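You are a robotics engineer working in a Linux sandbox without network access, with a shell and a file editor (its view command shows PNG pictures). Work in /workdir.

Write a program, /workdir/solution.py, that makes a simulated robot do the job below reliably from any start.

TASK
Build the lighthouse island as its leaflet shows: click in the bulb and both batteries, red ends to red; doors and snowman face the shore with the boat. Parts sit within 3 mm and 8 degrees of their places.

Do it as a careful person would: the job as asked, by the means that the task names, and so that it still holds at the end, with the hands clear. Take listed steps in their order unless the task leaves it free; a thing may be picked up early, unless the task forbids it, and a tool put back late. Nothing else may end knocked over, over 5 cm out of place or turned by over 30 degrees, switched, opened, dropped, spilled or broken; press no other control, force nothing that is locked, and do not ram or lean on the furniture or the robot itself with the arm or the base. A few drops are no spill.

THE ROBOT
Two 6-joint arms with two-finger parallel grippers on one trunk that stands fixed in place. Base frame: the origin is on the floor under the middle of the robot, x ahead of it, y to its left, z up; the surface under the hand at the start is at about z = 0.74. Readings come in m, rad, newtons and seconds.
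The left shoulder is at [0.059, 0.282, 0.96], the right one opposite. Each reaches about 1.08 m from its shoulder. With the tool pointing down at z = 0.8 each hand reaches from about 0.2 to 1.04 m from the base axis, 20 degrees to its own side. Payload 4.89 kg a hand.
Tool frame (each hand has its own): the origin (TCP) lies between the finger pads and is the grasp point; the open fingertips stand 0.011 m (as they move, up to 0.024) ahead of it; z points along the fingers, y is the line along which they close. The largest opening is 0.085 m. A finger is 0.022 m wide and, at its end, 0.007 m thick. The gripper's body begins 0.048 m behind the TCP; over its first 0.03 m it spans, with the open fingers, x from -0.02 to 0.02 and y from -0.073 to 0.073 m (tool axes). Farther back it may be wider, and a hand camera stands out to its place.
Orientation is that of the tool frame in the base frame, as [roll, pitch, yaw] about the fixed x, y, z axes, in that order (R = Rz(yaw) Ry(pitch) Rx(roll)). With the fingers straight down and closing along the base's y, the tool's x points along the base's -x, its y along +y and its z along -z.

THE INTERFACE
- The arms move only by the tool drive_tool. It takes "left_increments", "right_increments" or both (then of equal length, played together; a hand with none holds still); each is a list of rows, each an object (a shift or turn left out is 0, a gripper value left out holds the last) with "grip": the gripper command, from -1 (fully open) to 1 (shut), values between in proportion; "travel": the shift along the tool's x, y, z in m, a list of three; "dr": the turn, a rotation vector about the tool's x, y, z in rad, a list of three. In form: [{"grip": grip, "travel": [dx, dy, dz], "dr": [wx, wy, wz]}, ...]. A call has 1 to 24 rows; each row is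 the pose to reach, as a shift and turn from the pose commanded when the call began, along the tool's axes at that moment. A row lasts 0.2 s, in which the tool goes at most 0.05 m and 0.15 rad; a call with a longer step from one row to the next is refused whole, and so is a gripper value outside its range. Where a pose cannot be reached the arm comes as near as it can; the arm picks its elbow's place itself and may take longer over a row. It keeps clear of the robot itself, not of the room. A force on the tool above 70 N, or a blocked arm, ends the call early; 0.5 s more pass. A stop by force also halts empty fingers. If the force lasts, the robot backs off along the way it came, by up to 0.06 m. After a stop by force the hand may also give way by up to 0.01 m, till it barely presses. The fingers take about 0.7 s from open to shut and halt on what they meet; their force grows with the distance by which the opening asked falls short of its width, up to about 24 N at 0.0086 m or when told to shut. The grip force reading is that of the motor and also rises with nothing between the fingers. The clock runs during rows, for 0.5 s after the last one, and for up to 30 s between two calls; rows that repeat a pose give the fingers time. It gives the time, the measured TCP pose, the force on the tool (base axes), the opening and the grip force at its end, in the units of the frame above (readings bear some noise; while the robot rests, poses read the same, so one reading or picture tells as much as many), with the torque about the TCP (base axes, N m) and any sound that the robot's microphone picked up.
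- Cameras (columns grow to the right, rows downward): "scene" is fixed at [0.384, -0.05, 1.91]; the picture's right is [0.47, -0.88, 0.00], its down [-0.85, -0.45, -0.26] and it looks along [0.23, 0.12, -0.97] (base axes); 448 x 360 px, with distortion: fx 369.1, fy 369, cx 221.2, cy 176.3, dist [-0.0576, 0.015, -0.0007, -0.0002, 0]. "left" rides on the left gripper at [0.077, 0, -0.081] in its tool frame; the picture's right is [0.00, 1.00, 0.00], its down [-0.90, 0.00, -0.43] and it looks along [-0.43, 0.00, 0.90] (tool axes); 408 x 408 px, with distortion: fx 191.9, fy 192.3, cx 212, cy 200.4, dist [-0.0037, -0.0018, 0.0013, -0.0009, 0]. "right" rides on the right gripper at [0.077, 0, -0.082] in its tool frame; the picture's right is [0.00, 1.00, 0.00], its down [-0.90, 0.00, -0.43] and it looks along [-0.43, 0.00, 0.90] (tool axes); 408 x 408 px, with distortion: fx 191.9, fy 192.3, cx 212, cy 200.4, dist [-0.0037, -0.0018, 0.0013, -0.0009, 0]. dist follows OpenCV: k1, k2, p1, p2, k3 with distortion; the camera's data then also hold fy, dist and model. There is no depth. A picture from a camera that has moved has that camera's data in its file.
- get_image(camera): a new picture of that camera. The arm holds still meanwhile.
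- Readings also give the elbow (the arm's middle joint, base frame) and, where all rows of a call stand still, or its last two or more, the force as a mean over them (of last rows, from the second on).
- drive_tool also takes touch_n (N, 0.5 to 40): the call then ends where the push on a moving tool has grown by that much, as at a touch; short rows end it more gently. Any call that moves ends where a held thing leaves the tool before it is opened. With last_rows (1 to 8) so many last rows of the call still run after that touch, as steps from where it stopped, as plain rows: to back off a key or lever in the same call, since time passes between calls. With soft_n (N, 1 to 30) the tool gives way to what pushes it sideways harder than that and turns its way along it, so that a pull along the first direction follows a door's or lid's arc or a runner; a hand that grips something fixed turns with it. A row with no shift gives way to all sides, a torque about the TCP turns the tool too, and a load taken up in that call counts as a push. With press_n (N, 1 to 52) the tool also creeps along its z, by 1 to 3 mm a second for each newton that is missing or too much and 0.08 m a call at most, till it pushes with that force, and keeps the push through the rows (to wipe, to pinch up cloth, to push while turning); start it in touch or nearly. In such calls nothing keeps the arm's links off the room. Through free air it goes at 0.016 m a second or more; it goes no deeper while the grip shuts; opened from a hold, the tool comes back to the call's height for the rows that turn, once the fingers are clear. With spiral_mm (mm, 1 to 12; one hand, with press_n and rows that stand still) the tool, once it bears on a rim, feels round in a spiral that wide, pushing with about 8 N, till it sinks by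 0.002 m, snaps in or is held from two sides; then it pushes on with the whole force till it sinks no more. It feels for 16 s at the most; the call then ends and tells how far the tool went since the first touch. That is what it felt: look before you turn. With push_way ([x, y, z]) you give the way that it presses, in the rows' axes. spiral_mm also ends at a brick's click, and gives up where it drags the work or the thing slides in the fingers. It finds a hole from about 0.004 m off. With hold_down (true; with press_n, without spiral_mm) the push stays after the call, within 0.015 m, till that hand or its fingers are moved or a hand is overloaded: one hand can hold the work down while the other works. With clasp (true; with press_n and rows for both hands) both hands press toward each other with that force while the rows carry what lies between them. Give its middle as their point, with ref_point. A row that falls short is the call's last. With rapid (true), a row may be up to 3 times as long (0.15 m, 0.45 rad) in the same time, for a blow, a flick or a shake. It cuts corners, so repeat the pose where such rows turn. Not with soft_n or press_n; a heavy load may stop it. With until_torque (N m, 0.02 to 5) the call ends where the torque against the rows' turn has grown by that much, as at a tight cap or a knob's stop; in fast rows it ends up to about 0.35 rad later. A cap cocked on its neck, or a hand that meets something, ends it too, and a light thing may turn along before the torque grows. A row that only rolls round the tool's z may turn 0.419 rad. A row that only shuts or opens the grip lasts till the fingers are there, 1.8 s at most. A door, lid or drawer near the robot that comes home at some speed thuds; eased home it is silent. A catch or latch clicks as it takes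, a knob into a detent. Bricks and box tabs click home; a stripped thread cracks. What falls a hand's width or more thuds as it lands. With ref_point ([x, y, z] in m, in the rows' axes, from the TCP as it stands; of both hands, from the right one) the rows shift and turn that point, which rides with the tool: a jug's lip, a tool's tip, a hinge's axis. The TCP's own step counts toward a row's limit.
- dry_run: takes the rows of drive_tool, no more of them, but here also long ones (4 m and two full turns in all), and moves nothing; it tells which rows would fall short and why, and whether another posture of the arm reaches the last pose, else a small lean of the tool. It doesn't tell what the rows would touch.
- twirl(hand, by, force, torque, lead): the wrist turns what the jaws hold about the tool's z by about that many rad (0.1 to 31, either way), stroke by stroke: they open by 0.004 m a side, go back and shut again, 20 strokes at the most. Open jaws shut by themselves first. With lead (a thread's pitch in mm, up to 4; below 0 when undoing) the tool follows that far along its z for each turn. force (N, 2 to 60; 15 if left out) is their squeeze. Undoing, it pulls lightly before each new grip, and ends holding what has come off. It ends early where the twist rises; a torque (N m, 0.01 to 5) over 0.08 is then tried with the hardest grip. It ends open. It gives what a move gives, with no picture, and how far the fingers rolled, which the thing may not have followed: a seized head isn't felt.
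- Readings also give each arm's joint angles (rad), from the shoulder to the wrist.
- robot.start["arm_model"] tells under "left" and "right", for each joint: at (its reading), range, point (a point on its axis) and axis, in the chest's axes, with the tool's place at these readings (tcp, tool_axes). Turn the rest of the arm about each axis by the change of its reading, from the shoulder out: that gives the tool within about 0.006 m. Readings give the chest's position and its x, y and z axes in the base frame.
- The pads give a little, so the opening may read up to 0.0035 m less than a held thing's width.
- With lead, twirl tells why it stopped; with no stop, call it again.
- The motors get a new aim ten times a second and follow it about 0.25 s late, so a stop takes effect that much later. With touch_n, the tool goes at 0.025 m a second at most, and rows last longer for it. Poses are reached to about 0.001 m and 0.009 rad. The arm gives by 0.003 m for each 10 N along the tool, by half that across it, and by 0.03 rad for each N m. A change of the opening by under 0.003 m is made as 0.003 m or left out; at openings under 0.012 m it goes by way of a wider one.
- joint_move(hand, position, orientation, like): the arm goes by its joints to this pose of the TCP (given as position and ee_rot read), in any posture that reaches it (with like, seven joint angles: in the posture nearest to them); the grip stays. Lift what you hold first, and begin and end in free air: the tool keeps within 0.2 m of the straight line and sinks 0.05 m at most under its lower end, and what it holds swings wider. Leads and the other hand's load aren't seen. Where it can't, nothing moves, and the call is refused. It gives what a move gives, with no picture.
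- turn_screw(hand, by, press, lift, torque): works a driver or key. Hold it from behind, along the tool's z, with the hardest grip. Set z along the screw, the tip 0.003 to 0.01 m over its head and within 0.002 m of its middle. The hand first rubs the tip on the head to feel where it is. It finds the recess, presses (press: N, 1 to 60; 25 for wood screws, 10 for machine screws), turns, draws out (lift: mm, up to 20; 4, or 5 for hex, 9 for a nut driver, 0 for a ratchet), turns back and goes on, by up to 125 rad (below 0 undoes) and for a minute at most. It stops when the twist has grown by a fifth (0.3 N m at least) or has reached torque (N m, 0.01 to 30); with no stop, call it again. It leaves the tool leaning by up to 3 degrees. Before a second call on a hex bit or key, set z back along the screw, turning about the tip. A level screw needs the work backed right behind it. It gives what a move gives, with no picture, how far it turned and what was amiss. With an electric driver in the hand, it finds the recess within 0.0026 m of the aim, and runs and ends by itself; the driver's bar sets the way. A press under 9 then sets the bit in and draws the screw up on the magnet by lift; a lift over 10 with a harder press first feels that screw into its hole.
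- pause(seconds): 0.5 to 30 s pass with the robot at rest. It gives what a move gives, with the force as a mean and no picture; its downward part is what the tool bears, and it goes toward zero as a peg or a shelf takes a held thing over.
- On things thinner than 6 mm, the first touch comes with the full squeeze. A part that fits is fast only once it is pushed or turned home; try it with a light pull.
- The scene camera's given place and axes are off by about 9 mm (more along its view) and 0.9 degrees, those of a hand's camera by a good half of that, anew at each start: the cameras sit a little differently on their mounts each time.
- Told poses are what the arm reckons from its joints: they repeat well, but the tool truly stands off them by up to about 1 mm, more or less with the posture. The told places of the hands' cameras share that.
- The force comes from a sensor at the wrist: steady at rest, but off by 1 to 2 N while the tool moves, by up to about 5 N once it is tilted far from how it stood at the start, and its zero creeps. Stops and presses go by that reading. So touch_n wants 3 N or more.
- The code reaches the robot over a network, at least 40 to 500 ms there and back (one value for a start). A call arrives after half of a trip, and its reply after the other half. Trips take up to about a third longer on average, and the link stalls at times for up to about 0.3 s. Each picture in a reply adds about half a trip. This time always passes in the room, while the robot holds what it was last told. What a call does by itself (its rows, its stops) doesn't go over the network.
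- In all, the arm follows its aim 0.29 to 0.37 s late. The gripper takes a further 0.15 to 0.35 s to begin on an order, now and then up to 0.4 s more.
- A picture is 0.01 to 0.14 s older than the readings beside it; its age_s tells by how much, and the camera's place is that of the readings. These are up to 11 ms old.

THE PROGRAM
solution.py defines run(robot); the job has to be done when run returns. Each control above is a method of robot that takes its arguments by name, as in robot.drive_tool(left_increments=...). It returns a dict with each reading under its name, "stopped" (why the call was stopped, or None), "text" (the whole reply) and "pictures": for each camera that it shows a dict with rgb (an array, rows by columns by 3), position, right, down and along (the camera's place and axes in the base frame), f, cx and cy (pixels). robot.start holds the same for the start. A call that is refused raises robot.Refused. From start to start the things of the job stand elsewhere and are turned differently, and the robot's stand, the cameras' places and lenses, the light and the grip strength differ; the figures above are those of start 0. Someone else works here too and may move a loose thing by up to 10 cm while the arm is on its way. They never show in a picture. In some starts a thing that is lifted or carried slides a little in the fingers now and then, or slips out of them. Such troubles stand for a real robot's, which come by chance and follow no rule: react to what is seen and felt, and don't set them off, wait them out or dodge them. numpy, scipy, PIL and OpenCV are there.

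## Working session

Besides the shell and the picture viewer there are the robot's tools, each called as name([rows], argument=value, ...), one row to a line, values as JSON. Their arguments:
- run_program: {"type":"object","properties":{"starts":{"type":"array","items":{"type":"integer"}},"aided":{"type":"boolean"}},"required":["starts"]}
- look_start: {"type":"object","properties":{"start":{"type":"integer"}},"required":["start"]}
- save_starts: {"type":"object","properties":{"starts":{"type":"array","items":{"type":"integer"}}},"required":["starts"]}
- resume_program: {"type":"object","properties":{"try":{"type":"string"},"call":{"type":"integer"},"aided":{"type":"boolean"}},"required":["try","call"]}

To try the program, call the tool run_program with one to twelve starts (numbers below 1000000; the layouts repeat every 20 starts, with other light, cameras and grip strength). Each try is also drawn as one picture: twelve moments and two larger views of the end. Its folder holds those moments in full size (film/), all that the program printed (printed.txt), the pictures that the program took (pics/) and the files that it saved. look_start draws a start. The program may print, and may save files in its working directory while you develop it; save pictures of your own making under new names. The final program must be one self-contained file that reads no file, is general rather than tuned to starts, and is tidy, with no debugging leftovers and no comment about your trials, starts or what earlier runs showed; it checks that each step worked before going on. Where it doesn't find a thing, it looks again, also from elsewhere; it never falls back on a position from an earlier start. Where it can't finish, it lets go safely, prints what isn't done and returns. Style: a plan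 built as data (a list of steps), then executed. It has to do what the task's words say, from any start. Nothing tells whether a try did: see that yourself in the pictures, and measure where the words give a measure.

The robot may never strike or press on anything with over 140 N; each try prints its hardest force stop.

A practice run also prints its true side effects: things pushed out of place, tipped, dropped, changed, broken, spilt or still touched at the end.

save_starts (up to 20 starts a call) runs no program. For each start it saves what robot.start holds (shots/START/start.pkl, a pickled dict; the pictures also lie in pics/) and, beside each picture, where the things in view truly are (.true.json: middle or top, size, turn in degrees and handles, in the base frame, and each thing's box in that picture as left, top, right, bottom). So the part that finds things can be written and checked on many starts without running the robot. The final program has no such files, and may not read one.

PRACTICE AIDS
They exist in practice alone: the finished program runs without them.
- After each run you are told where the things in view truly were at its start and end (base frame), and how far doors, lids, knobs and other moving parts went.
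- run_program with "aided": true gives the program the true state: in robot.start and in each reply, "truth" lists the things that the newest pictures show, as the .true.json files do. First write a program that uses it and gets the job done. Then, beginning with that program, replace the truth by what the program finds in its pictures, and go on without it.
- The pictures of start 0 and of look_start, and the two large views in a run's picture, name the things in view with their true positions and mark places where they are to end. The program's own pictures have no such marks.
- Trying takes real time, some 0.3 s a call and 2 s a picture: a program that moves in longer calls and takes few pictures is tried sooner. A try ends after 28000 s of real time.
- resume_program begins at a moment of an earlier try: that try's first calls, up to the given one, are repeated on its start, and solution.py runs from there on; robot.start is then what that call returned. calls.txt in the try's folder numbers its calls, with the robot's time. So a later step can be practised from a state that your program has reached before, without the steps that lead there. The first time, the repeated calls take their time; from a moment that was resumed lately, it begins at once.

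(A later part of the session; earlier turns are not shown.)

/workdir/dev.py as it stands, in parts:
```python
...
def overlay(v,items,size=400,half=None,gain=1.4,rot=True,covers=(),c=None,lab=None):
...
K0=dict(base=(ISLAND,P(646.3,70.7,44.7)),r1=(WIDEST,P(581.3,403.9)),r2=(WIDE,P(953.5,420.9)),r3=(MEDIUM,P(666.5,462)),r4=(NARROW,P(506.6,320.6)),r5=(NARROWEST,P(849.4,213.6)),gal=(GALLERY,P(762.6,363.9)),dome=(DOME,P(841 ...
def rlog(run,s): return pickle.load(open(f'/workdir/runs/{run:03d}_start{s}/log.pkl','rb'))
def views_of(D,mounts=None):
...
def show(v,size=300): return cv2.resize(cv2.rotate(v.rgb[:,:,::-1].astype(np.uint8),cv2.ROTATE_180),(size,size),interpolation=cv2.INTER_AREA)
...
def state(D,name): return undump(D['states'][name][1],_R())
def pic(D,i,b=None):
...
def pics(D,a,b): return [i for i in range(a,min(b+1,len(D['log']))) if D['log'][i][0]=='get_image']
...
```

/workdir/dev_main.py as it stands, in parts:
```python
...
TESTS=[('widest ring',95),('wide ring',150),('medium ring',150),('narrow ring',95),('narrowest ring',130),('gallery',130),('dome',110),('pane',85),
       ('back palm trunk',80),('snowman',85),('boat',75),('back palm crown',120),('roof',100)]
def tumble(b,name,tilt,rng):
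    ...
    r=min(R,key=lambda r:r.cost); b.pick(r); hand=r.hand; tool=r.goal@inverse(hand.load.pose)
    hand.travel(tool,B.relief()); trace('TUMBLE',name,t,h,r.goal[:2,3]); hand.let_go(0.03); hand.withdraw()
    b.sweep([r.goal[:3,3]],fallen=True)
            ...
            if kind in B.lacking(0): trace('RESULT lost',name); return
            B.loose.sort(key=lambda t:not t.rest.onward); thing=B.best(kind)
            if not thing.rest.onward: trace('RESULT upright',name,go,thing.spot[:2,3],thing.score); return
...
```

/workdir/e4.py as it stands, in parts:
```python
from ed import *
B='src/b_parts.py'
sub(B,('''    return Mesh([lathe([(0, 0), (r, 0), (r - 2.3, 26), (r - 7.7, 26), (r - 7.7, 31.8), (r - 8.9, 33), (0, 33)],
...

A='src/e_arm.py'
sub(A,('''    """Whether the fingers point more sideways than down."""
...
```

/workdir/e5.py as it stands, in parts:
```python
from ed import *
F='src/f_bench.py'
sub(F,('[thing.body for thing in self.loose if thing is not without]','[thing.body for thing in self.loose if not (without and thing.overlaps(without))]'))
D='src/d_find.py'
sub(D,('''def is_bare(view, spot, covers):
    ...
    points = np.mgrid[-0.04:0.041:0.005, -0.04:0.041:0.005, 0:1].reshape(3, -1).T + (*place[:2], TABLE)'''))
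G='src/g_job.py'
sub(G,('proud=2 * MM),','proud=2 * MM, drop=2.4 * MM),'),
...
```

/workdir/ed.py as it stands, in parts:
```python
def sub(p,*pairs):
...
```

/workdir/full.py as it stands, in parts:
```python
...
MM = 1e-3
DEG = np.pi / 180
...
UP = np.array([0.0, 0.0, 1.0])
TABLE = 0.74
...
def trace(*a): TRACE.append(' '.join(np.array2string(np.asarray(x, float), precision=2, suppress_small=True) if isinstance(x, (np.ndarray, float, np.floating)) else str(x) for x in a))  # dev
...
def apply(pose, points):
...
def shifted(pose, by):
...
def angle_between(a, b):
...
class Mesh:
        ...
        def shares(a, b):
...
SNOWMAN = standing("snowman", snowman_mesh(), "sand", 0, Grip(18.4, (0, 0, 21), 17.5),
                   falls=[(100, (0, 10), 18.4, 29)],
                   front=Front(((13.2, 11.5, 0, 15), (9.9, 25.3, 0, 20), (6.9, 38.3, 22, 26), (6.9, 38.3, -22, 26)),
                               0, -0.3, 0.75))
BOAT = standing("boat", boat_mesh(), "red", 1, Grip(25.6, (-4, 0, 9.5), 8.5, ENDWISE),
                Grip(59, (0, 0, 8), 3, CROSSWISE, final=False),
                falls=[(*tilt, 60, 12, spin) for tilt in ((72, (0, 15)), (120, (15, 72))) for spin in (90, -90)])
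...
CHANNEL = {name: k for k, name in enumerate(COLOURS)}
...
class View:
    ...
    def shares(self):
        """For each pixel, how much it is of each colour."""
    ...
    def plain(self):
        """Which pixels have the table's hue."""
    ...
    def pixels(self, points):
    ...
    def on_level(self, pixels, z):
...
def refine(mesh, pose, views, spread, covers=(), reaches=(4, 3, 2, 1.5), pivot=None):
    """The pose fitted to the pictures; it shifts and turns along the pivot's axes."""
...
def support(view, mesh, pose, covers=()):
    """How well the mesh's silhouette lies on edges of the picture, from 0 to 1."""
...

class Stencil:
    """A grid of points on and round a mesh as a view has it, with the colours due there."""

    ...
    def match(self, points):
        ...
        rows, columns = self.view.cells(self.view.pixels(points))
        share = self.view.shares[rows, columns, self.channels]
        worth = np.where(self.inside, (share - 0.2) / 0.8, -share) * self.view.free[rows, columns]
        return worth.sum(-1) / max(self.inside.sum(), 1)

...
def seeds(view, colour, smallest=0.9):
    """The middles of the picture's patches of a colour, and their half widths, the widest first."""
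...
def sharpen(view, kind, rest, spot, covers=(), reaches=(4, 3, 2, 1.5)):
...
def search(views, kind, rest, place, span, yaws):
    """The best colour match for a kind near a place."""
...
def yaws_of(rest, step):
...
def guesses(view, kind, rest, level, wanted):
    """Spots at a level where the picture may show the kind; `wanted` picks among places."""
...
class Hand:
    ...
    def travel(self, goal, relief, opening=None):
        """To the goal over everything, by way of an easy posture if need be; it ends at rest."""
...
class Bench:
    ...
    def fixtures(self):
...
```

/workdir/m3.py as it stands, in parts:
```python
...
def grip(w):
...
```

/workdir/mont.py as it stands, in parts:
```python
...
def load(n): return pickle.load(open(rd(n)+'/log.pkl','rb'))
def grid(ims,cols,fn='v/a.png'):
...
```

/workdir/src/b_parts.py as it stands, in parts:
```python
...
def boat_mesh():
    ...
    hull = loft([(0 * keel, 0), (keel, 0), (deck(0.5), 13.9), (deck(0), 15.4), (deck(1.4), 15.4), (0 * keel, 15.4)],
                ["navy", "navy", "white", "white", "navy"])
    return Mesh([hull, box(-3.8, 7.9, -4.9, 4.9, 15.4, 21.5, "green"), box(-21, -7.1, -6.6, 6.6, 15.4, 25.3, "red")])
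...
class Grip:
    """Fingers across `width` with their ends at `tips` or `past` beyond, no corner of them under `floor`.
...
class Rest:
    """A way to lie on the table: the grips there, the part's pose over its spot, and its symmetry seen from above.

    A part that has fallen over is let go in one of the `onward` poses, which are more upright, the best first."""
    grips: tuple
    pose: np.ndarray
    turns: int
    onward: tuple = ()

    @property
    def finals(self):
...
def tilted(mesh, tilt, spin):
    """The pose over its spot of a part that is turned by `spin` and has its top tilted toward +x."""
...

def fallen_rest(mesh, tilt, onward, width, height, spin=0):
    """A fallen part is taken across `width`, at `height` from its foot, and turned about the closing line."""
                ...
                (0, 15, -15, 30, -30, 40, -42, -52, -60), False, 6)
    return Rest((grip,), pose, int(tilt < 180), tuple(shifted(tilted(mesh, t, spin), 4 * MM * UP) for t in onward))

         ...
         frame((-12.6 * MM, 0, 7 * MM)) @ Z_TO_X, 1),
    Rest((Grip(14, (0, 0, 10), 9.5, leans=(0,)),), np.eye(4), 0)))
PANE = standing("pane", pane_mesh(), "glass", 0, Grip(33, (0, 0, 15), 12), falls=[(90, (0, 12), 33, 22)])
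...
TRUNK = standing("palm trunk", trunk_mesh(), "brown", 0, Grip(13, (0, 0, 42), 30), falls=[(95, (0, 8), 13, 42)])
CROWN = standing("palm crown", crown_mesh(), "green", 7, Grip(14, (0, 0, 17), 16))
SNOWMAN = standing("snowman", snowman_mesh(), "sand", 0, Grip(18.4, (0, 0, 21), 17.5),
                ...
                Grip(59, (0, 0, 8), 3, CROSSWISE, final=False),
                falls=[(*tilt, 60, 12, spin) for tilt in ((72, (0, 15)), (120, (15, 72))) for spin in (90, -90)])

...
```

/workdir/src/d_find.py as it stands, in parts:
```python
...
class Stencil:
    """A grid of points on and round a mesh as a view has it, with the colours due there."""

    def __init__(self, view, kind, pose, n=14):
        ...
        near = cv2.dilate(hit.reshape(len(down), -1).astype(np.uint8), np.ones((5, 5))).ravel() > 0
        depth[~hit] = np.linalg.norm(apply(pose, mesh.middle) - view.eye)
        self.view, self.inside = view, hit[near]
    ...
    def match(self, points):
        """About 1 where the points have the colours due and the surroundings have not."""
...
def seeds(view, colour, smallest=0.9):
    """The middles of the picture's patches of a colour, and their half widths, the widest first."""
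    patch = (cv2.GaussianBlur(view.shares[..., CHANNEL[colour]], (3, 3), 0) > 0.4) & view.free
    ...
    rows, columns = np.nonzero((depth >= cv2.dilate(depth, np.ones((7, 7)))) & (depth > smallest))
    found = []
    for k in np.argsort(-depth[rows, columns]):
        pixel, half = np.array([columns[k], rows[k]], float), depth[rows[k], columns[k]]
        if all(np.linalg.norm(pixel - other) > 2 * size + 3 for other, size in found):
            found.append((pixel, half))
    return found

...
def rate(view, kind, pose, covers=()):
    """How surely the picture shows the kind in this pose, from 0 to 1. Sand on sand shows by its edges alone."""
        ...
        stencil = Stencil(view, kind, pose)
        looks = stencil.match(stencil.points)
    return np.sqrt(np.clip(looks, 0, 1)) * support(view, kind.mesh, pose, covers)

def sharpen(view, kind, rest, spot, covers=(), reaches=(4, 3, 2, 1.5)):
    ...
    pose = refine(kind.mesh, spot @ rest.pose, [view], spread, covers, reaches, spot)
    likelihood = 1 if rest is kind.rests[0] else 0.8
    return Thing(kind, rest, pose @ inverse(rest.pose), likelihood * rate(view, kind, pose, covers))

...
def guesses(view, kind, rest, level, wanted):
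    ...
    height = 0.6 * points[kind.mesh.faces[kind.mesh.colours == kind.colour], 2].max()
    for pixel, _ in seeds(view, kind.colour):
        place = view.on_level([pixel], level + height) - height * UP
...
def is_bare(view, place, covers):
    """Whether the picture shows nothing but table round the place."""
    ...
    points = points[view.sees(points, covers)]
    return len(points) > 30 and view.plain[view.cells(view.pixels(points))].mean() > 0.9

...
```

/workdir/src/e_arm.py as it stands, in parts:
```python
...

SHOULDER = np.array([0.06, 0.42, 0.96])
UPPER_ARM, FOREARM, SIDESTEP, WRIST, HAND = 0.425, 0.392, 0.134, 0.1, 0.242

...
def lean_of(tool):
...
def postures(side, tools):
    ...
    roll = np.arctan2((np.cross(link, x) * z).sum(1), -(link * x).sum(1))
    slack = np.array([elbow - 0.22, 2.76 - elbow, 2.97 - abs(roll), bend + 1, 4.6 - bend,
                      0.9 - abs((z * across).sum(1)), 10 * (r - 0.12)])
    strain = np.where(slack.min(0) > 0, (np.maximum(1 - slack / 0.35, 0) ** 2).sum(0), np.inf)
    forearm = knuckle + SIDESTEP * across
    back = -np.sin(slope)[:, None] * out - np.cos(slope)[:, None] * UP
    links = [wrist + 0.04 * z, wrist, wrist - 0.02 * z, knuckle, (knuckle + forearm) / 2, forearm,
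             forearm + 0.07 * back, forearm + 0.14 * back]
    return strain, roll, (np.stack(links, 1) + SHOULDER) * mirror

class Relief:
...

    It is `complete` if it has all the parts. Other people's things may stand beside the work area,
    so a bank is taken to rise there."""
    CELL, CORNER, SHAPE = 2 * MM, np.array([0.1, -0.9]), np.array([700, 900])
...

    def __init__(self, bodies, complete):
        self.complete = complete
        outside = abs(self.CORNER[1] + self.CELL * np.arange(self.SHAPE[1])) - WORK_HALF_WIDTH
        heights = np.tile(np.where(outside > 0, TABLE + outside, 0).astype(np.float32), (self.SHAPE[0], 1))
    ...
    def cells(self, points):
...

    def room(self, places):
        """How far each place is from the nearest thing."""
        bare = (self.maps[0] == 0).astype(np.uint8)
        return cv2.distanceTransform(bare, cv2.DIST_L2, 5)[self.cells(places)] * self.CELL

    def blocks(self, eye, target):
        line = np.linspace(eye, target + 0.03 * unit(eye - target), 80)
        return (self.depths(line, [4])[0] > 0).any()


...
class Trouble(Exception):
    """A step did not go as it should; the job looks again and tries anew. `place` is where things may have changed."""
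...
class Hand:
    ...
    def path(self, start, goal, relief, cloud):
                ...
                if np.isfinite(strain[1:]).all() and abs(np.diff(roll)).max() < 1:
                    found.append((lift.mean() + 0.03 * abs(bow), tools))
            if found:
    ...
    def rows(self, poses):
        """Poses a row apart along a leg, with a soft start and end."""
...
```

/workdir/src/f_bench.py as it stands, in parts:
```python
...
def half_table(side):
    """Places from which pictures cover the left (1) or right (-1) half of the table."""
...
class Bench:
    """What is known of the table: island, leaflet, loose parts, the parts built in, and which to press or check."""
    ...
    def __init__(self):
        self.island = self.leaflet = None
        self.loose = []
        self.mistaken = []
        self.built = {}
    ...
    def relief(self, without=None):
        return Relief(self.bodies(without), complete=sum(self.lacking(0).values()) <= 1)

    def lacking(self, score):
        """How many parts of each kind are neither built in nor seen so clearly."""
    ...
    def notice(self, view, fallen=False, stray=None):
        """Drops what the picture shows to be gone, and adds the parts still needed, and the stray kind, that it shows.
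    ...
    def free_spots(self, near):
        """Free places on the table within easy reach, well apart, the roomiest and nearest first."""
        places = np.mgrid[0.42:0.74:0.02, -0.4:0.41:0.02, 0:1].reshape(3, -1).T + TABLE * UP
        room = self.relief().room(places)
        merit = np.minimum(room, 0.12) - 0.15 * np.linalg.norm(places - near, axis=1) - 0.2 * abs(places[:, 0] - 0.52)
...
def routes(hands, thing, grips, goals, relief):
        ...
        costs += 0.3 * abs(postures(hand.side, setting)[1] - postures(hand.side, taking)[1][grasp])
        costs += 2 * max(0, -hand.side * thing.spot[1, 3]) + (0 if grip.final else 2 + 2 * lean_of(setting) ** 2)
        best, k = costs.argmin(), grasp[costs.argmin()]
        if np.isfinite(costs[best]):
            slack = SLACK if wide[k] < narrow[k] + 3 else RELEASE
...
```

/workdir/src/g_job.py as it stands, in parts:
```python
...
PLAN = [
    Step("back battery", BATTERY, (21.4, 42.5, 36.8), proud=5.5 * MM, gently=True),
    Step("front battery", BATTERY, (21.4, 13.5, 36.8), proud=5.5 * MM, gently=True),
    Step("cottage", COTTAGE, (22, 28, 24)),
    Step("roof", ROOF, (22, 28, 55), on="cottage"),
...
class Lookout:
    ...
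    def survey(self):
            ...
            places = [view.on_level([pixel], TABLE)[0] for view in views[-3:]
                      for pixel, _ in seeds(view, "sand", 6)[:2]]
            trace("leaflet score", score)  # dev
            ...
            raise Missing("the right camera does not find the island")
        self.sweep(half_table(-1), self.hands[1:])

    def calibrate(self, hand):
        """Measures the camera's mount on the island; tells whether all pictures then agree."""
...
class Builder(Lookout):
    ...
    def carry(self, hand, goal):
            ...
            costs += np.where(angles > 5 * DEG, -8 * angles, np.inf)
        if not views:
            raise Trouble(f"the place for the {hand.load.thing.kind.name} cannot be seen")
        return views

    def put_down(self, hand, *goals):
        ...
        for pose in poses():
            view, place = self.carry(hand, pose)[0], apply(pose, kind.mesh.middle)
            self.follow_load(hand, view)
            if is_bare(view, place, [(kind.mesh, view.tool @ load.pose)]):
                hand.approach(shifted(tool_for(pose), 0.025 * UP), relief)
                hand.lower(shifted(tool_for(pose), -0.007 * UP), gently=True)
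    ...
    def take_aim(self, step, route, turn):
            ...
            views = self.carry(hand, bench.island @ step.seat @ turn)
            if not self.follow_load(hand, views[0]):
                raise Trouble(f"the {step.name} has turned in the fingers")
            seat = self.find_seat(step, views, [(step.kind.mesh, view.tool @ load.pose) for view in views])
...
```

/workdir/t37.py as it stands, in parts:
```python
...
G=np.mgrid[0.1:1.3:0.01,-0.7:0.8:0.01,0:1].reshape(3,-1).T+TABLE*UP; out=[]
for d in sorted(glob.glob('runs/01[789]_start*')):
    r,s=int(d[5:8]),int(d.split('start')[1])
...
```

View /workdir/v/a.png

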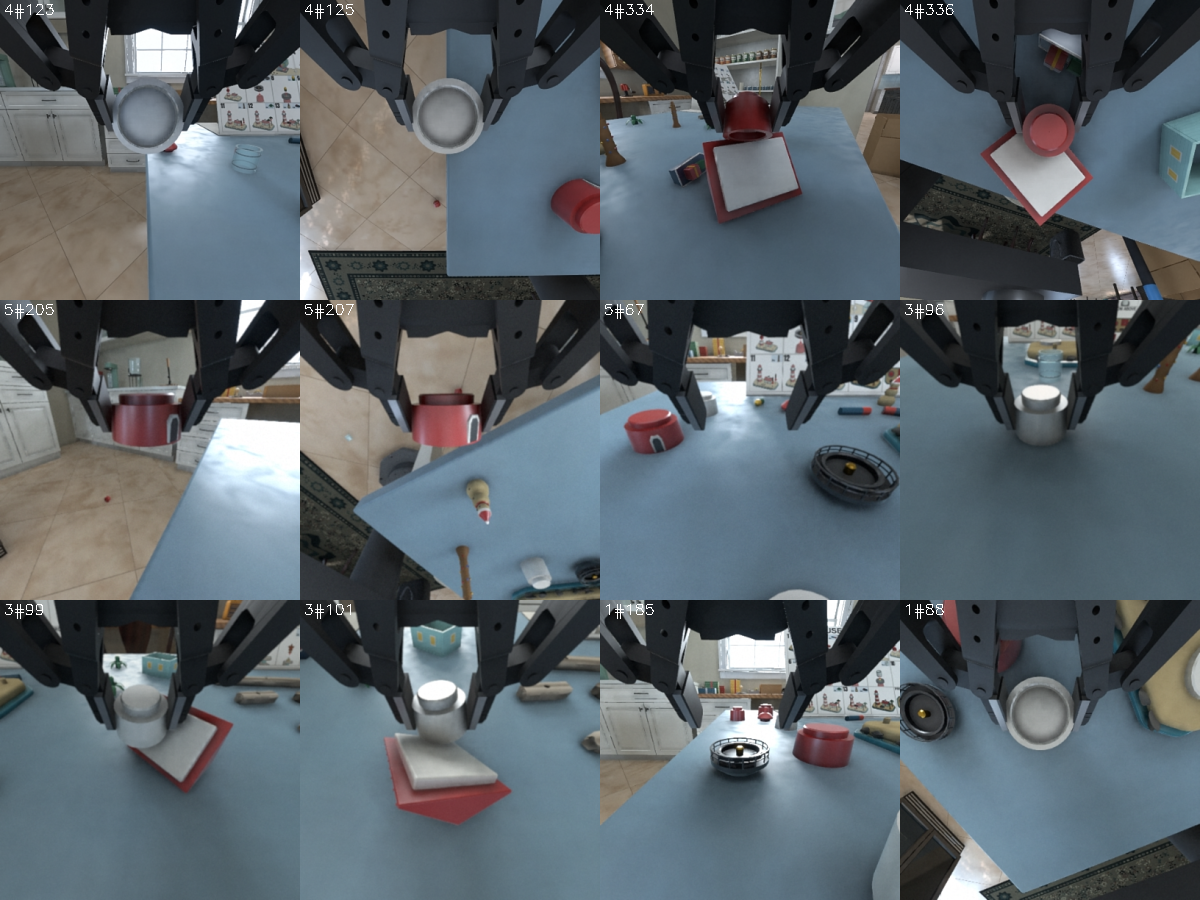

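```bash
cd /workdir && cat > sh.py <<'E'
# sh.py run:start:i,j,k ... -> v/a.png
import sys
from dev import *
out=[]; size=int(sys.argv[1])
for spec in sys.argv[2:]:
    r,s,ii=spec.split(':'); D=rlog(int(r),int(s)); b=state(D,list(D['states'])[-1])
    for i in ii.split(','):
        i=pics(D,int(i),int(i)+30)[0]
        a=show(pic(D,i,b),size); cv2.putText(a,f'{s}#{i}',(3,14),0,0.5,(255,255,255),1); out.append(a)
grid(out,max(1,min(len(out),1330//size)))
E
python sh.py 330 19:2:231,233,59 19:4:310,312 19:5:168,175,181 
```

```text
(no output)
```

View /workdir/v/a.png

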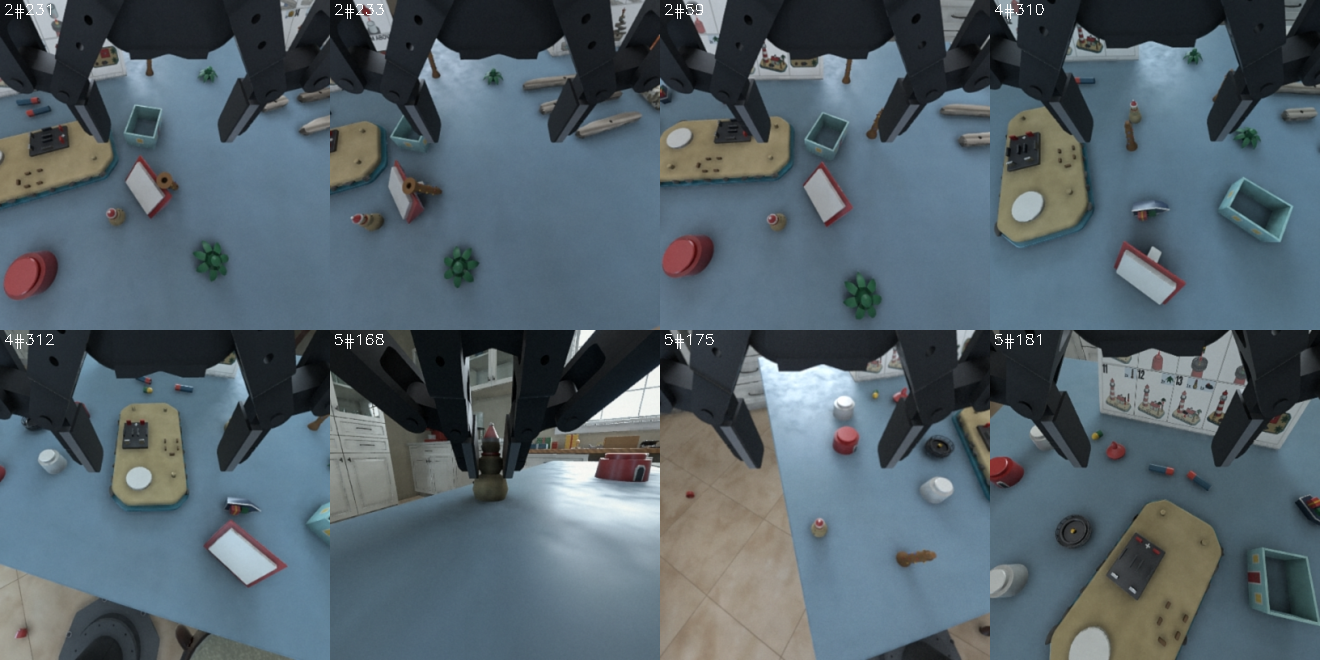

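```bash
cd /workdir && cat > t38.py <<'E'
from dev import *
out=[]
for r,s,i,k,xy in ((19,4,310,BOAT,(.557,-.254)),(19,4,312,BOAT,(.557,-.254)),(18,26,355,BOAT,None),(19,5,175,SNOWMAN,(.511,.295))):
    D=rlog(r,s); b=state(D,list(D['states'])[-1]); v=pic(D,i,b)
    if xy is None: xy=v.on_level([(408-172,408-240)],TABLE+.01)[0,:2]
    near=lambda p: np.linalg.norm(p[:,:2]-xy,axis=1)<0.05
    print(s,i,'seeds',sum(near(v.on_level([p],TABLE+.01))[0] for p,_ in seeds(v,k.colour)))
    best=None
    for n,rest in enumerate(k.rests):
        sc,sp=search([v],k,rest,np.array([*xy,TABLE]),0.02,yaws_of(rest,45)); t=sharpen(v,k,rest,sp)
        G=[round(float(sharpen(v,k,rest,g).score),2) for g in guesses(v,k,rest,TABLE,near)]
        print('  rest',n,'colour %.2f support %.2f score %.2f'%(sc,support(v,*t.body),t.score),G)
        if best is None or t.score>best.score: best=t
    out.append(overlay(v,[best.body],330))
grid(out,4)
E
python t38.py
```

```text
4 310 seeds 2
  rest 0 colour 0.06 support 0.22 score 0.05 []
  rest 1 colour 0.17 support 0.45 score 0.16 [0.2, 0.2]
  rest 2 colour 0.07 support 0.25 score 0.00 [0.12, 0.09]
  rest 3 colour 0.10 support 0.47 score 0.00 []
  rest 4 colour 0.10 support 0.25 score 0.04 []
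4 312 seeds 1
  rest 0 colour 0.07 support 0.37 score 0.00 []
  rest 1 colour 0.14 support 0.63 score 0.25 [0.25]
  rest 2 colour -0.03 support 0.35 score 0.00 []
  rest 3 colour 0.05 support 0.37 score 0.00 []
  rest 4 colour -0.04 support 0.32 score 0.00 []
26 355 seeds 2
  rest 0 colour 0.23 support 0.36 score 0.15 []
  rest 1 colour 0.53 support 0.63 score 0.35 [0.36, 0.36]
  rest 2 colour 0.28 support 0.50 score 0.19 [0.21, 0.22]
  rest 3 colour 0.36 support 0.51 score 0.22 [0.23, 0.18]
  rest 4 colour 0.28 support 0.43 score 0.17 [0.14, 0.2]
5 175 seeds 0
  rest 0 colour 0.59 support 0.68 score 0.54 []
  rest 1 colour 0.21 support 0.39 score 0.13 []
```

View /workdir/v/a.png

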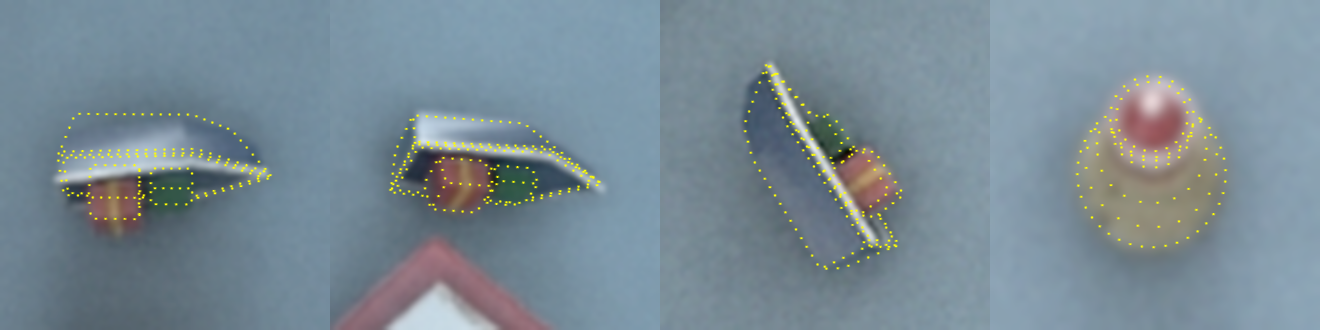

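```bash
cd /workdir && cat > e6.py <<'E'
from ed import *
D='src/d_find.py'
sub(D,('''    """A grid of points on and round a mesh as a view has it, with the colours due there."""''',
'''    """A grid of points on and round a mesh as a view has it, with the colours due there. Gloss has no colour."""'''),
('''        depth[~hit] = np''','''        near &= ~hit | (mesh.colours[face] != "gloss")
        depth[~hit] = np'''),
('''    found = []
    for k in np.argsort(-depth[rows, columns]):
        pixel, half = np.array([columns[k], rows[k]], float), depth[rows[k], columns[k]]
        if all(np.linalg.norm(pixel - other) > 2 * size + 3 for other, size in found):
            found.append((pixel, half))
    return found''','''    labels, found = cv2.connectedComponents(patch.astype(np.uint8))[1], []
    for cell in sorted(zip(rows, columns), key=lambda c: -depth[c]):
        if all(labels[cell] != labels[other] or np.hypot(*np.subtract(cell, other)) > 2 * depth[other] + 3
               for other in found):
            found.append(cell)
    return [cell[::-1] for cell in found]'''),
('patches of a colour, and their half widths, the widest first.','patches of a colour, the widest first.'),
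('for pixel, _ in seeds(view, kind.colour):','for pixel in seeds(view, kind.colour):'),
('''        looks = stencil.match(stencil.points)
''','''        looks = max(stencil.match(stencil.points), 0.25)
'''),
('''    return len(points) > 30 and''','''    trace("bare", len(points), view.plain[view.cells(view.pixels(points))].mean() if len(points) else 0)  # dev
    return len(points) > 30 and'''))
B='src/b_parts.py'
sub(B,('["navy", "navy", "white", "white", "navy"]','["gloss", "gloss", "white", "white", "gloss"]'),
('Grip(14, (0, 0, 17), 16))','Grip(14, (0, 0, 17), 16),\n                 falls=[(136, (25, 40), 55, 4, 180 / 7)])'))
A='src/e_arm.py'
sub(A,('''SHOULDER = np.array([0.06, 0.42, 0.96])
''','''SHOULDER, OTHER_ARM = np.array([0.06, 0.42, 0.96]), np.array([0.06, -0.35, 0.98])
'''),
('''    slack = np.array([elbow - 0.22, 2.76 - elbow, 2.97 - abs(roll), bend + 1, 4.6 - bend,
                      0.9 - abs((z * across).sum(1)), 10 * (r - 0.12)])
    strain = np.where(slack.min(0) > 0, (np.maximum(1 - slack / 0.35, 0) ** 2).sum(0), np.inf)
''',''),
('''    links = [wrist + 0.04 * z, wrist, wrist - 0.02 * z, knuckle, (knuckle + forearm) / 2, forearm,
             forearm + 0.07 * back, forearm + 0.14 * back]
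    return strain, roll, (np.stack(links, 1) + SHOULDER) * mirror''','''    links = SHOULDER + np.stack([wrist + 0.04 * z, wrist, wrist - 0.02 * z, knuckle, (knuckle + forearm) / 2, forearm,
                                 forearm + 0.07 * back, forearm + 0.14 * back], 1)
    slack = np.array([elbow - 0.22, 2.76 - elbow, 2.97 - abs(roll), bend + 1, 4.6 - bend, 10 * (r - 0.12),
                      0.9 - abs((z * across).sum(1)), 4 * (np.linalg.norm(links - OTHER_ARM, axis=2).min(1) - 0.27)])
    return np.where(slack.min(0) > 0, (np.maximum(1 - slack / 0.35, 0) ** 2).sum(0), np.inf), roll, links * mirror'''),
('''    It is `complete` if it has all the parts. Other people's things may stand beside the work area,
    so a bank is taken to rise there."""''','''    It is `complete` if it has all the parts, and `inner` gives the corners of an area well off the table's edges.
    Other people's things may stand beside the work area, so a bank is taken to rise there."""'''),
('''    def __init__(self, bodies, complete):
        self.complete = complete
''','''    def __init__(self, bodies, complete, inner):
        self.complete, self.inner = complete, inner
'''),
('''    def room(self, places):
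        """How far each place is from the nearest thing."""
        bare = (self.maps[0] == 0).astype(np.uint8)
        return cv2.distanceTransform(bare, cv2.DIST_L2, 5)[self.cells(places)] * self.CELL
''','''    def room(self, places):
        """How far each place is from the nearest thing."""
        bare = (self.maps[0] == 0).astype(np.uint8)
        return cv2.distanceTransform(bare, cv2.DIST_L2, 5)[self.cells(places)] * self.CELL

    def outside(self, places):
        """How far each place is out of the inner area."""
        return np.linalg.norm(places[:, :2] - np.clip(places[:, :2], *self.inner), axis=1)
'''),
('found.append((lift.mean() + 0.03 * abs(bow), tools))','found.append((np.mean(lift + 2 * relief.outside(places + aside)) + 0.03 * abs(bow), tools))'))
F='src/f_bench.py'
sub(F,('''        self.loose = []
        self.mistaken''','''        self.inner = np.array([(0.43, -0.2), (0.75, 0.2)])
        self.loose = []
        self.mistaken'''),
('complete=sum(self.lacking(0).values()) <= 1)','sum(self.lacking(0).values()) <= 1, self.inner)'),
('''    def lacking(''','''    def widen(self):
        """Takes the table to reach as far to the sides as parts lie on it."""
        sides = [thing.spot[1, 3] for thing in self.loose if thing.score > self.SURE]
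        self.inner[:, 1] = max(min(sides + [-0.25]) + 0.05, -0.42), max(sides + [0.25]) - 0.05

    def lacking('''),
('''        places = np.mgrid[0.42:0.74:0.02, -0.4:0.41:0.02, 0:1].reshape(3, -1).T + TABLE * UP
''','''        (x0, y0), (x1, y1) = self.inner
        places = np.mgrid[x0:x1:0.02, y0:y1:0.02, 0:1].reshape(3, -1).T + TABLE * UP
'''),
('''        costs += 2 * max(0, -hand.side * thing.spot[1, 3]) + (0 if grip.final else 2 + 2 * lean_of(setting) ** 2)
''','''        costs += 2 * max(0, -hand.side * thing.spot[1, 3]) + (0 if grip.final else 2 + 2 * lean_of(setting) ** 2)
        costs += np.linalg.norm((setting - thing.spot)[:, :2, 3], axis=1)
'''))
G='src/g_job.py'
sub(G,('for pixel, _ in seeds(view, "sand", 6)[:2]]','for pixel in seeds(view, "sand", 6)[:2]]'),
('''        self.sweep(half_table(-1), self.hands[1:])
''','''        self.sweep(half_table(-1), self.hands[1:])
        bench.widen()
'''),
('''        if not views:
            raise Trouble(f"the place for the {hand.load.thing.kind.name} cannot be seen")
''',''),
('''            view, place = self.carry(hand, pose)[0], apply(pose, kind.mesh.middle)
            self.follow_load(hand, view)
            if is_bare(view, place, [(kind.mesh, view.tool @ load.pose)]):
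''','''            views, place = self.carry(hand, pose), apply(pose, kind.mesh.middle)
            if views and is_bare(views[0], place, [(kind.mesh, views[0].tool @ load.pose)]):
                self.follow_load(hand, views[0])
'''),
('''            if not self.follow_load(hand, views[0]):
                raise Trouble(f"the {step.name} has turned''','''            if not views:
                raise Trouble(f"the place for the {step.name} cannot be seen")
            if not self.follow_load(hand, views[0]):
                raise Trouble(f"the {step.name} has turned'''))
E
python e6.py && ./build.sh && python t38.py && cat > t39.py <<'E'
# re-run the survey sweeps of earlier runs; compare with what was found then
from dev import *
import sys,time
for d in sorted(glob.glob('runs/01[789]_start*'))[int(sys.argv[1])::2]:
    D=pickle.load(open(d+'/log.pkl','rb')); first=list(D['states'])[0]; b=state(D,first); n=D['states'][first][0]
    B=Bench(); B.island,B.leaflet=b.bench.island,b.bench.leaflet; t0=time.time(); mounts={h.name:h.mount for h in b.hands}
    I=pics(D,0,n); L=[i for i in I if D['log'][i][1]['camera']=='left'][-6:]+I[-6:]
    for i in L: B.notice(pic(D,i,b),fallen=len(sys.argv)>2)
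    extra=Counter(t.kind for t in B.loose)-Counter(s.kind for s in PLAN)
    print(d[5:],'%.0fs'%(time.time()-t0),'lack',[k.name for k in B.lacking(0)],'extra',[(t.kind.name,t.kind.rests.index(t.rest),round(float(t.score),2)) for t in B.loose if t.kind in extra or t.rest is not t.kind.rests[0]],'boat',[round(float(t.score),2) for t in B.loose if t.kind is BOAT])
E
(python t39.py 0 > c1.log &  python t39.py 1 > c2.log; wait); cat c1.log c2.log
```

```text
4 310 seeds 0
  rest 0 colour 0.11 support 0.34 score 0.17 [0.15, 0.24]
  rest 1 colour 0.16 support 0.32 score 0.13 [0.26, 0.12]
  rest 2 colour 0.13 support 0.25 score 0.10 [0.14, 0.16]
  rest 3 colour 0.43 support 0.26 score 0.16 [0.07, 0.14]
  rest 4 colour 0.08 support 0.29 score 0.12 [0.08, 0.12]
4 312 seeds 0
  rest 0 colour 0.07 support 0.37 score 0.18 [0.25, 0.29]
  rest 1 colour 0.21 support 0.41 score 0.16 [0.36, 0.38]
  rest 2 colour 0.01 support 0.26 score 0.10 [0.16]
  rest 3 colour 0.26 support 0.36 score 0.14 [0.15, 0.25]
  rest 4 colour 0.20 support 0.32 score 0.13 [0.14, 0.16]
26 355 seeds 0
  rest 0 colour 0.26 support 0.38 score 0.19 [0.21, 0.18]
  rest 1 colour 0.59 support 0.63 score 0.32 [0.35, 0.34]
  rest 2 colour 0.34 support 0.39 score 0.15 [0.17, 0.17]
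  rest 3 colour 0.29 support 0.42 score 0.17 []
  rest 4 colour 0.39 support 0.43 score 0.17 []
5 175 seeds 0
  rest 0 colour 0.59 support 0.68 score 0.54 [0.52]
  rest 1 colour 0.21 support 0.39 score 0.16 []
017_start10 14s lack [] extra [] boat [0.63]
017_start13 13s lack [] extra [] boat [0.71]
017_start15 15s lack [] extra [('wide ring', 0, 0.77), ('wide ring', 0, 0.34)] boat [0.62]
017_start17 14s lack ['pane'] extra [] boat [0.77]
017_start19 17s lack [] extra [] boat [0.7]
017_start8 21s lack [] extra [] boat [0.58]
018_start20 18s lack [] extra [] boat [0.75]
018_start22 22s lack [] extra [] boat [0.67]
018_start24 15s lack [] extra [] boat [0.59]
018_start26 17s lack [] extra [('pane', 0, 0.78), ('pane', 0, 0.34)] boat [0.7]
018_start34 19s lack [] extra [('pane', 0, 0.68), ('pane', 0, 0.36)] boat [0.48]
019_start0 18s lack [] extra [('narrow ring', 0, 0.71), ('narrow ring', 0, 0.33)] boat [0.74]
019_start2 13s lack [] extra [] boat [0.77]
019_start4 18s lack [] extra [] boat [0.62]
017_start12 12s lack [] extra [] boat [0.73]
017_start14 15s lack [] extra [] boat [0.5]
017_start16 16s lack [] extra [] boat [0.67]
017_start18 16s lack [] extra [] boat [0.71]
017_start7 24s lack [] extra [] boat [0.66]
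017_start9 20s lack [] extra [] boat [0.46]
018_start21 20s lack [] extra [] boat [0.52]
018_start23 21s lack [] extra [] boat [0.59]
018_start25 19s lack [] extra [] boat [0.51]
018_start31 17s lack [] extra [] boat [0.69]
018_start36 18s lack [] extra [('narrow ring', 0, 0.75), ('narrow ring', 0, 0.38)] boat [0.66]
019_start1 16s lack [] extra [] boat [0.64]
019_start3 17s lack [] extra [] boat [0.6]
019_start5 16s lack [] extra [('pane', 0, 0.82), ('pane', 0, 0.39)] boat [0.55]
```

```bash
cd /workdir && cat > t40.py <<'E'
from dev import *
out=[]
for r,s,ii in ((19,0,(236,239)),(19,2,(78,81)),(19,3,(189,192))):
    D=rlog(r,s); b=state(D,list(D['states'])[-1]); key=[k for k,v in D['states'].items() if k.startswith('@') and v[0]<ii[0]][-1]
    t=state(D,key).bench.best(BOAT)
    for i in ii:
        v=pic(D,pics(D,i,i+3)[0],b); t=sharpen(v,BOAT,t.rest,t.spot,(),(6,4,3,2,1.5)); p=refine(BOAT.mesh,t.pose,[v],(.003,.003,.0005,.15,.15,.05))
        print(s,i,'%.2f'%t.score,'%.2f %.2f'%(support(v,*t.body),support(v,BOAT.mesh,p)),'tilt %.0f'%(angle_between(p[:3,2],UP)/DEG),'pitch %.0f'%(np.arcsin(p[2,0])/DEG))
        out.append(overlay(v,[t.body],400))
grid(out,3)
E
python t40.py
```

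```text
0 236 0.33 0.53 0.55 tilt 74 pitch 3
0 239 0.28 0.50 0.55 tilt 74 pitch 3
2 78 0.29 0.51 0.66 tilt 80 pitch -0
2 81 0.22 0.46 0.68 tilt 80 pitch 2
3 189 0.28 0.51 0.52 tilt 73 pitch 2
3 192 0.29 0.47 0.48 tilt 72 pitch -3
```

View /workdir/v/a.png

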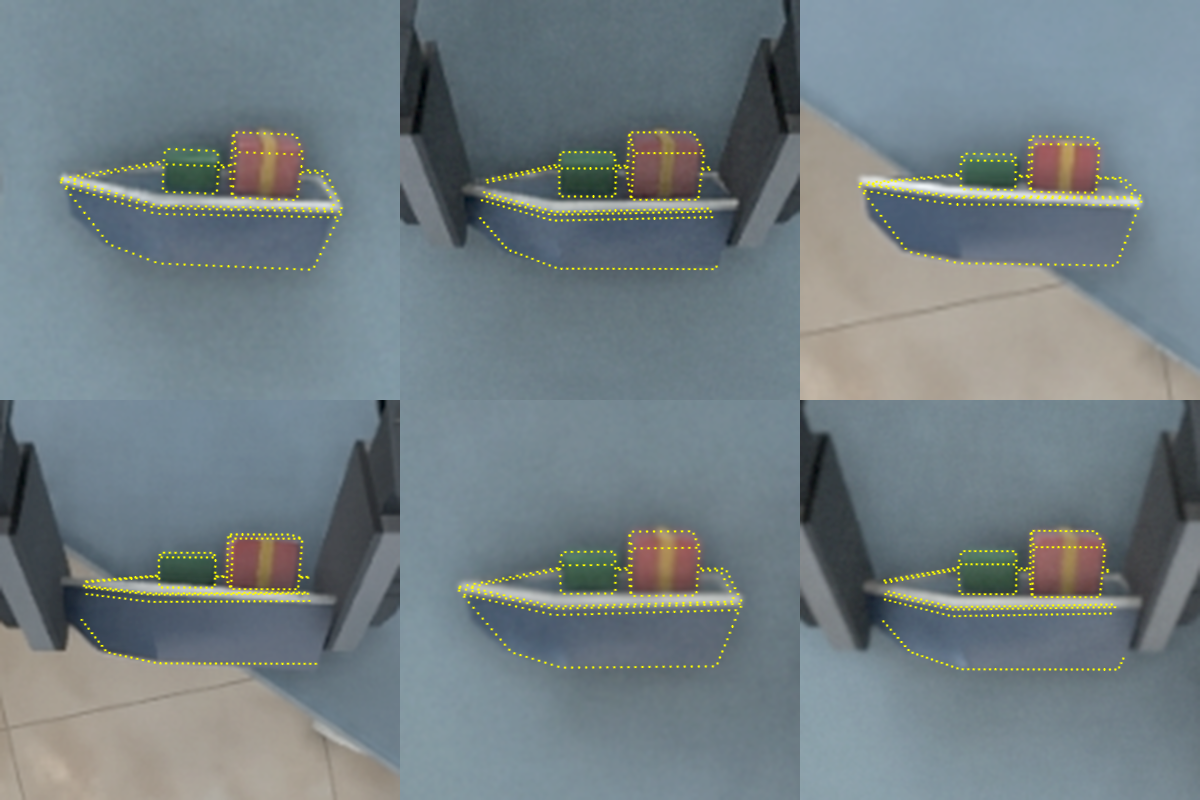

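```bash
cd /workdir && cat > e7.py <<'E'
from ed import *
D='src/d_find.py'
sub(D,(''' with the colours due there. Gloss has no colour."""''',''' with the colours due there."""'''),
('''        near &= ~hit | (mesh.colours[face] != "gloss")
''',''),
('''        share = self.view.shares[rows, columns, self.channels]
''','''        share = self.view.shares[rows, columns, self.channels]
        share = np.where(self.channels == CHANNEL["navy"], np.maximum(share, GLOSS), share)
'''),
('''class Stencil:''','''GLOSS = 0.5
class Stencil:'''))
sub('src/b_parts.py',('["gloss", "gloss", "white", "white", "gloss"]','["navy", "navy", "white", "white", "navy"]'))
E
python e7.py; ./build.sh; cat > t41.py <<'E'
from dev import *
import full
cases=[(19,4,310,(.557,-.254)),(19,4,312,(.557,-.254)),(18,26,355,None),(18,26,357,None)]+[(19,s,i,xy) for s,ii,xy in((0,(234,236),(.51,-.4)),(2,(76,78),(.55,.41)),(3,(187,189),(.57,-.31))) for i in ii]
V=[]
for r,s,i,xy in cases:
    D=rlog(r,s); b=state(D,list(D['states'])[-1]); v=pic(D,i,b)
    if xy is None: xy=pic(D,355,b).on_level([(408-172,408-240)],TABLE+.01)[0,:2]
    V.append((v,xy,b.bench.fixtures()))
for g in (0,0.5,0.65,0.8):
    full.GLOSS=g; T=[];F=[]
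    for v,xy,cov in V:
        near=lambda p: np.linalg.norm(p[:,:2]-xy,axis=1)<0.07
        away=lambda p: ~near(p)&(np.linalg.norm(p-v.eye,axis=1)<.5)
        f=lambda w:max([(round(float(sharpen(v,BOAT,rest,s,cov).score),2),n) for n,rest in enumerate(BOAT.rests) for s in guesses(v,BOAT,rest,TABLE,w)],default=(0,0))
        T.append('%.2f/%d'%f(near)); F.append('%.2f/%d'%f(away))
    print(g,'true ',*T); print(g,'false',*F)
E
python t41.py
```

```text
0 true  0.20/1 0.26/1 0.36/1 0.33/1 0.48/1 0.29/1 0.37/1 0.30/1 0.39/1 0.30/1
0 false 0.00/0 0.00/0 0.00/0 0.00/0 0.00/0 0.00/0 0.00/0 0.00/0 0.00/0 0.08/4
0.5 true  0.27/1 0.35/1 0.39/1 0.39/1 0.48/1 0.34/1 0.44/1 0.33/1 0.39/1 0.23/1
0.5 false 0.31/0 0.17/1 0.33/0 0.00/0 0.12/4 0.23/3 0.21/0 0.16/3 0.12/1 0.18/2
0.65 true  0.30/1 0.39/1 0.40/1 0.41/1 0.47/1 0.35/1 0.44/1 0.34/1 0.39/1 0.23/1
0.65 false 0.31/0 0.26/0 0.37/0 0.00/0 0.11/3 0.29/4 0.25/4 0.21/1 0.14/1 0.23/2
0.8 true  0.32/1 0.41/1 0.42/1 0.43/1 0.49/1 0.35/1 0.46/1 0.29/1 0.39/1 0.24/1
0.8 false 0.37/0 0.31/0 0.50/0 0.00/0 0.13/3 0.35/4 0.29/4 0.24/3 0.16/1 0.27/2
```

```bash
cd /workdir && cat > e8.py <<'E'
from ed import *
D='src/d_find.py'
sub(D,('''        share = np.where(self.channels == CHANNEL["navy"], np.maximum(share, GLOSS), share)
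''',''),('GLOSS = 0.5\n',''),
('''    likelihood = 1 if rest is kind.rests[0] else 0.8
''',''),('likelihood * rate(','rest.credit * rate('))
B='src/b_parts.py'
sub(B,('''which are more upright, the best first."""''','''which are more upright, the best first.
    Sightings are weighed by `credit`: less for an unusual rest, more for one that shows faintly."""'''),
('''    onward: tuple = ()
''','''    onward: tuple = ()
    credit: float = 1
'''),
('height, spin=0):','height, spin=0, credit=0.8):'),
('''    return Rest((grip,), pose, int(tilt < 180), tuple(shifted(tilted(mesh, t, spin), 4 * MM * UP) for t in onward))''',
'''    onward = tuple(shifted(tilted(mesh, lesser, spin), 4 * MM * UP) for lesser in onward)
    return Rest((grip,), pose, int(tilt < 180), onward, credit)'''),
('leans=(0,)),), np.eye(4), 0)))','leans=(0,)),), np.eye(4), 0, credit=0.8)))'),
('(*tilt, 60, 12, spin)','(*tilt, 60, 12, spin, 1.1)'))
sub('dev_main.py',(",('roof',100)]",",('back palm crown',125),('gallery',140)]"),("hand.travel(tool,B.relief());","b.carry(hand,r.goal); hand.travel(tool,B.relief());"),
("B.loose.sort(key=lambda t:not t.rest.onward);","B.loose.sort(key=lambda t:-t.score-0.3*bool(t.rest.onward));"))
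E
python e8.py; ./build.sh; python t21.py | grep -c NO; python t36.py | tail -22 | cut -c1-120 | head -3; cp dev_main.py solution.py; echo "tumble 0 9" > mode.txt
```

```text
0
widest ring 95 0.7s -52>43:0 -60>35:0 40>-55:0 30>-65:0 30>-65:0 40>-55:0 -52>43:0 -60>35:0
widest ring 180 0.9s -42>43:95
medium ring 95 0.7s -52>43:0 -60>35:0 40>-55:0 30>-65:0 30>-65:0 40>-55:0 -52>43:0 -52>43:0
Traceback (most recent call last):
  File "/workdir/t21.py", line 14, in <module>
    sp=B.free_spots(np.array([.8,0,TABLE]))[rng.integers(4)]; B.loose.append(Thing(k,k.rests[0],sp@frame(yaw=rng.uniform(0,6.28)),1,True))
       ~~~~~~~~~~~~~~~~~~~~~~~~~~~~~~~~~~~~^^^^^^^^^^^^^^^^^
IndexError: list index out of range
```

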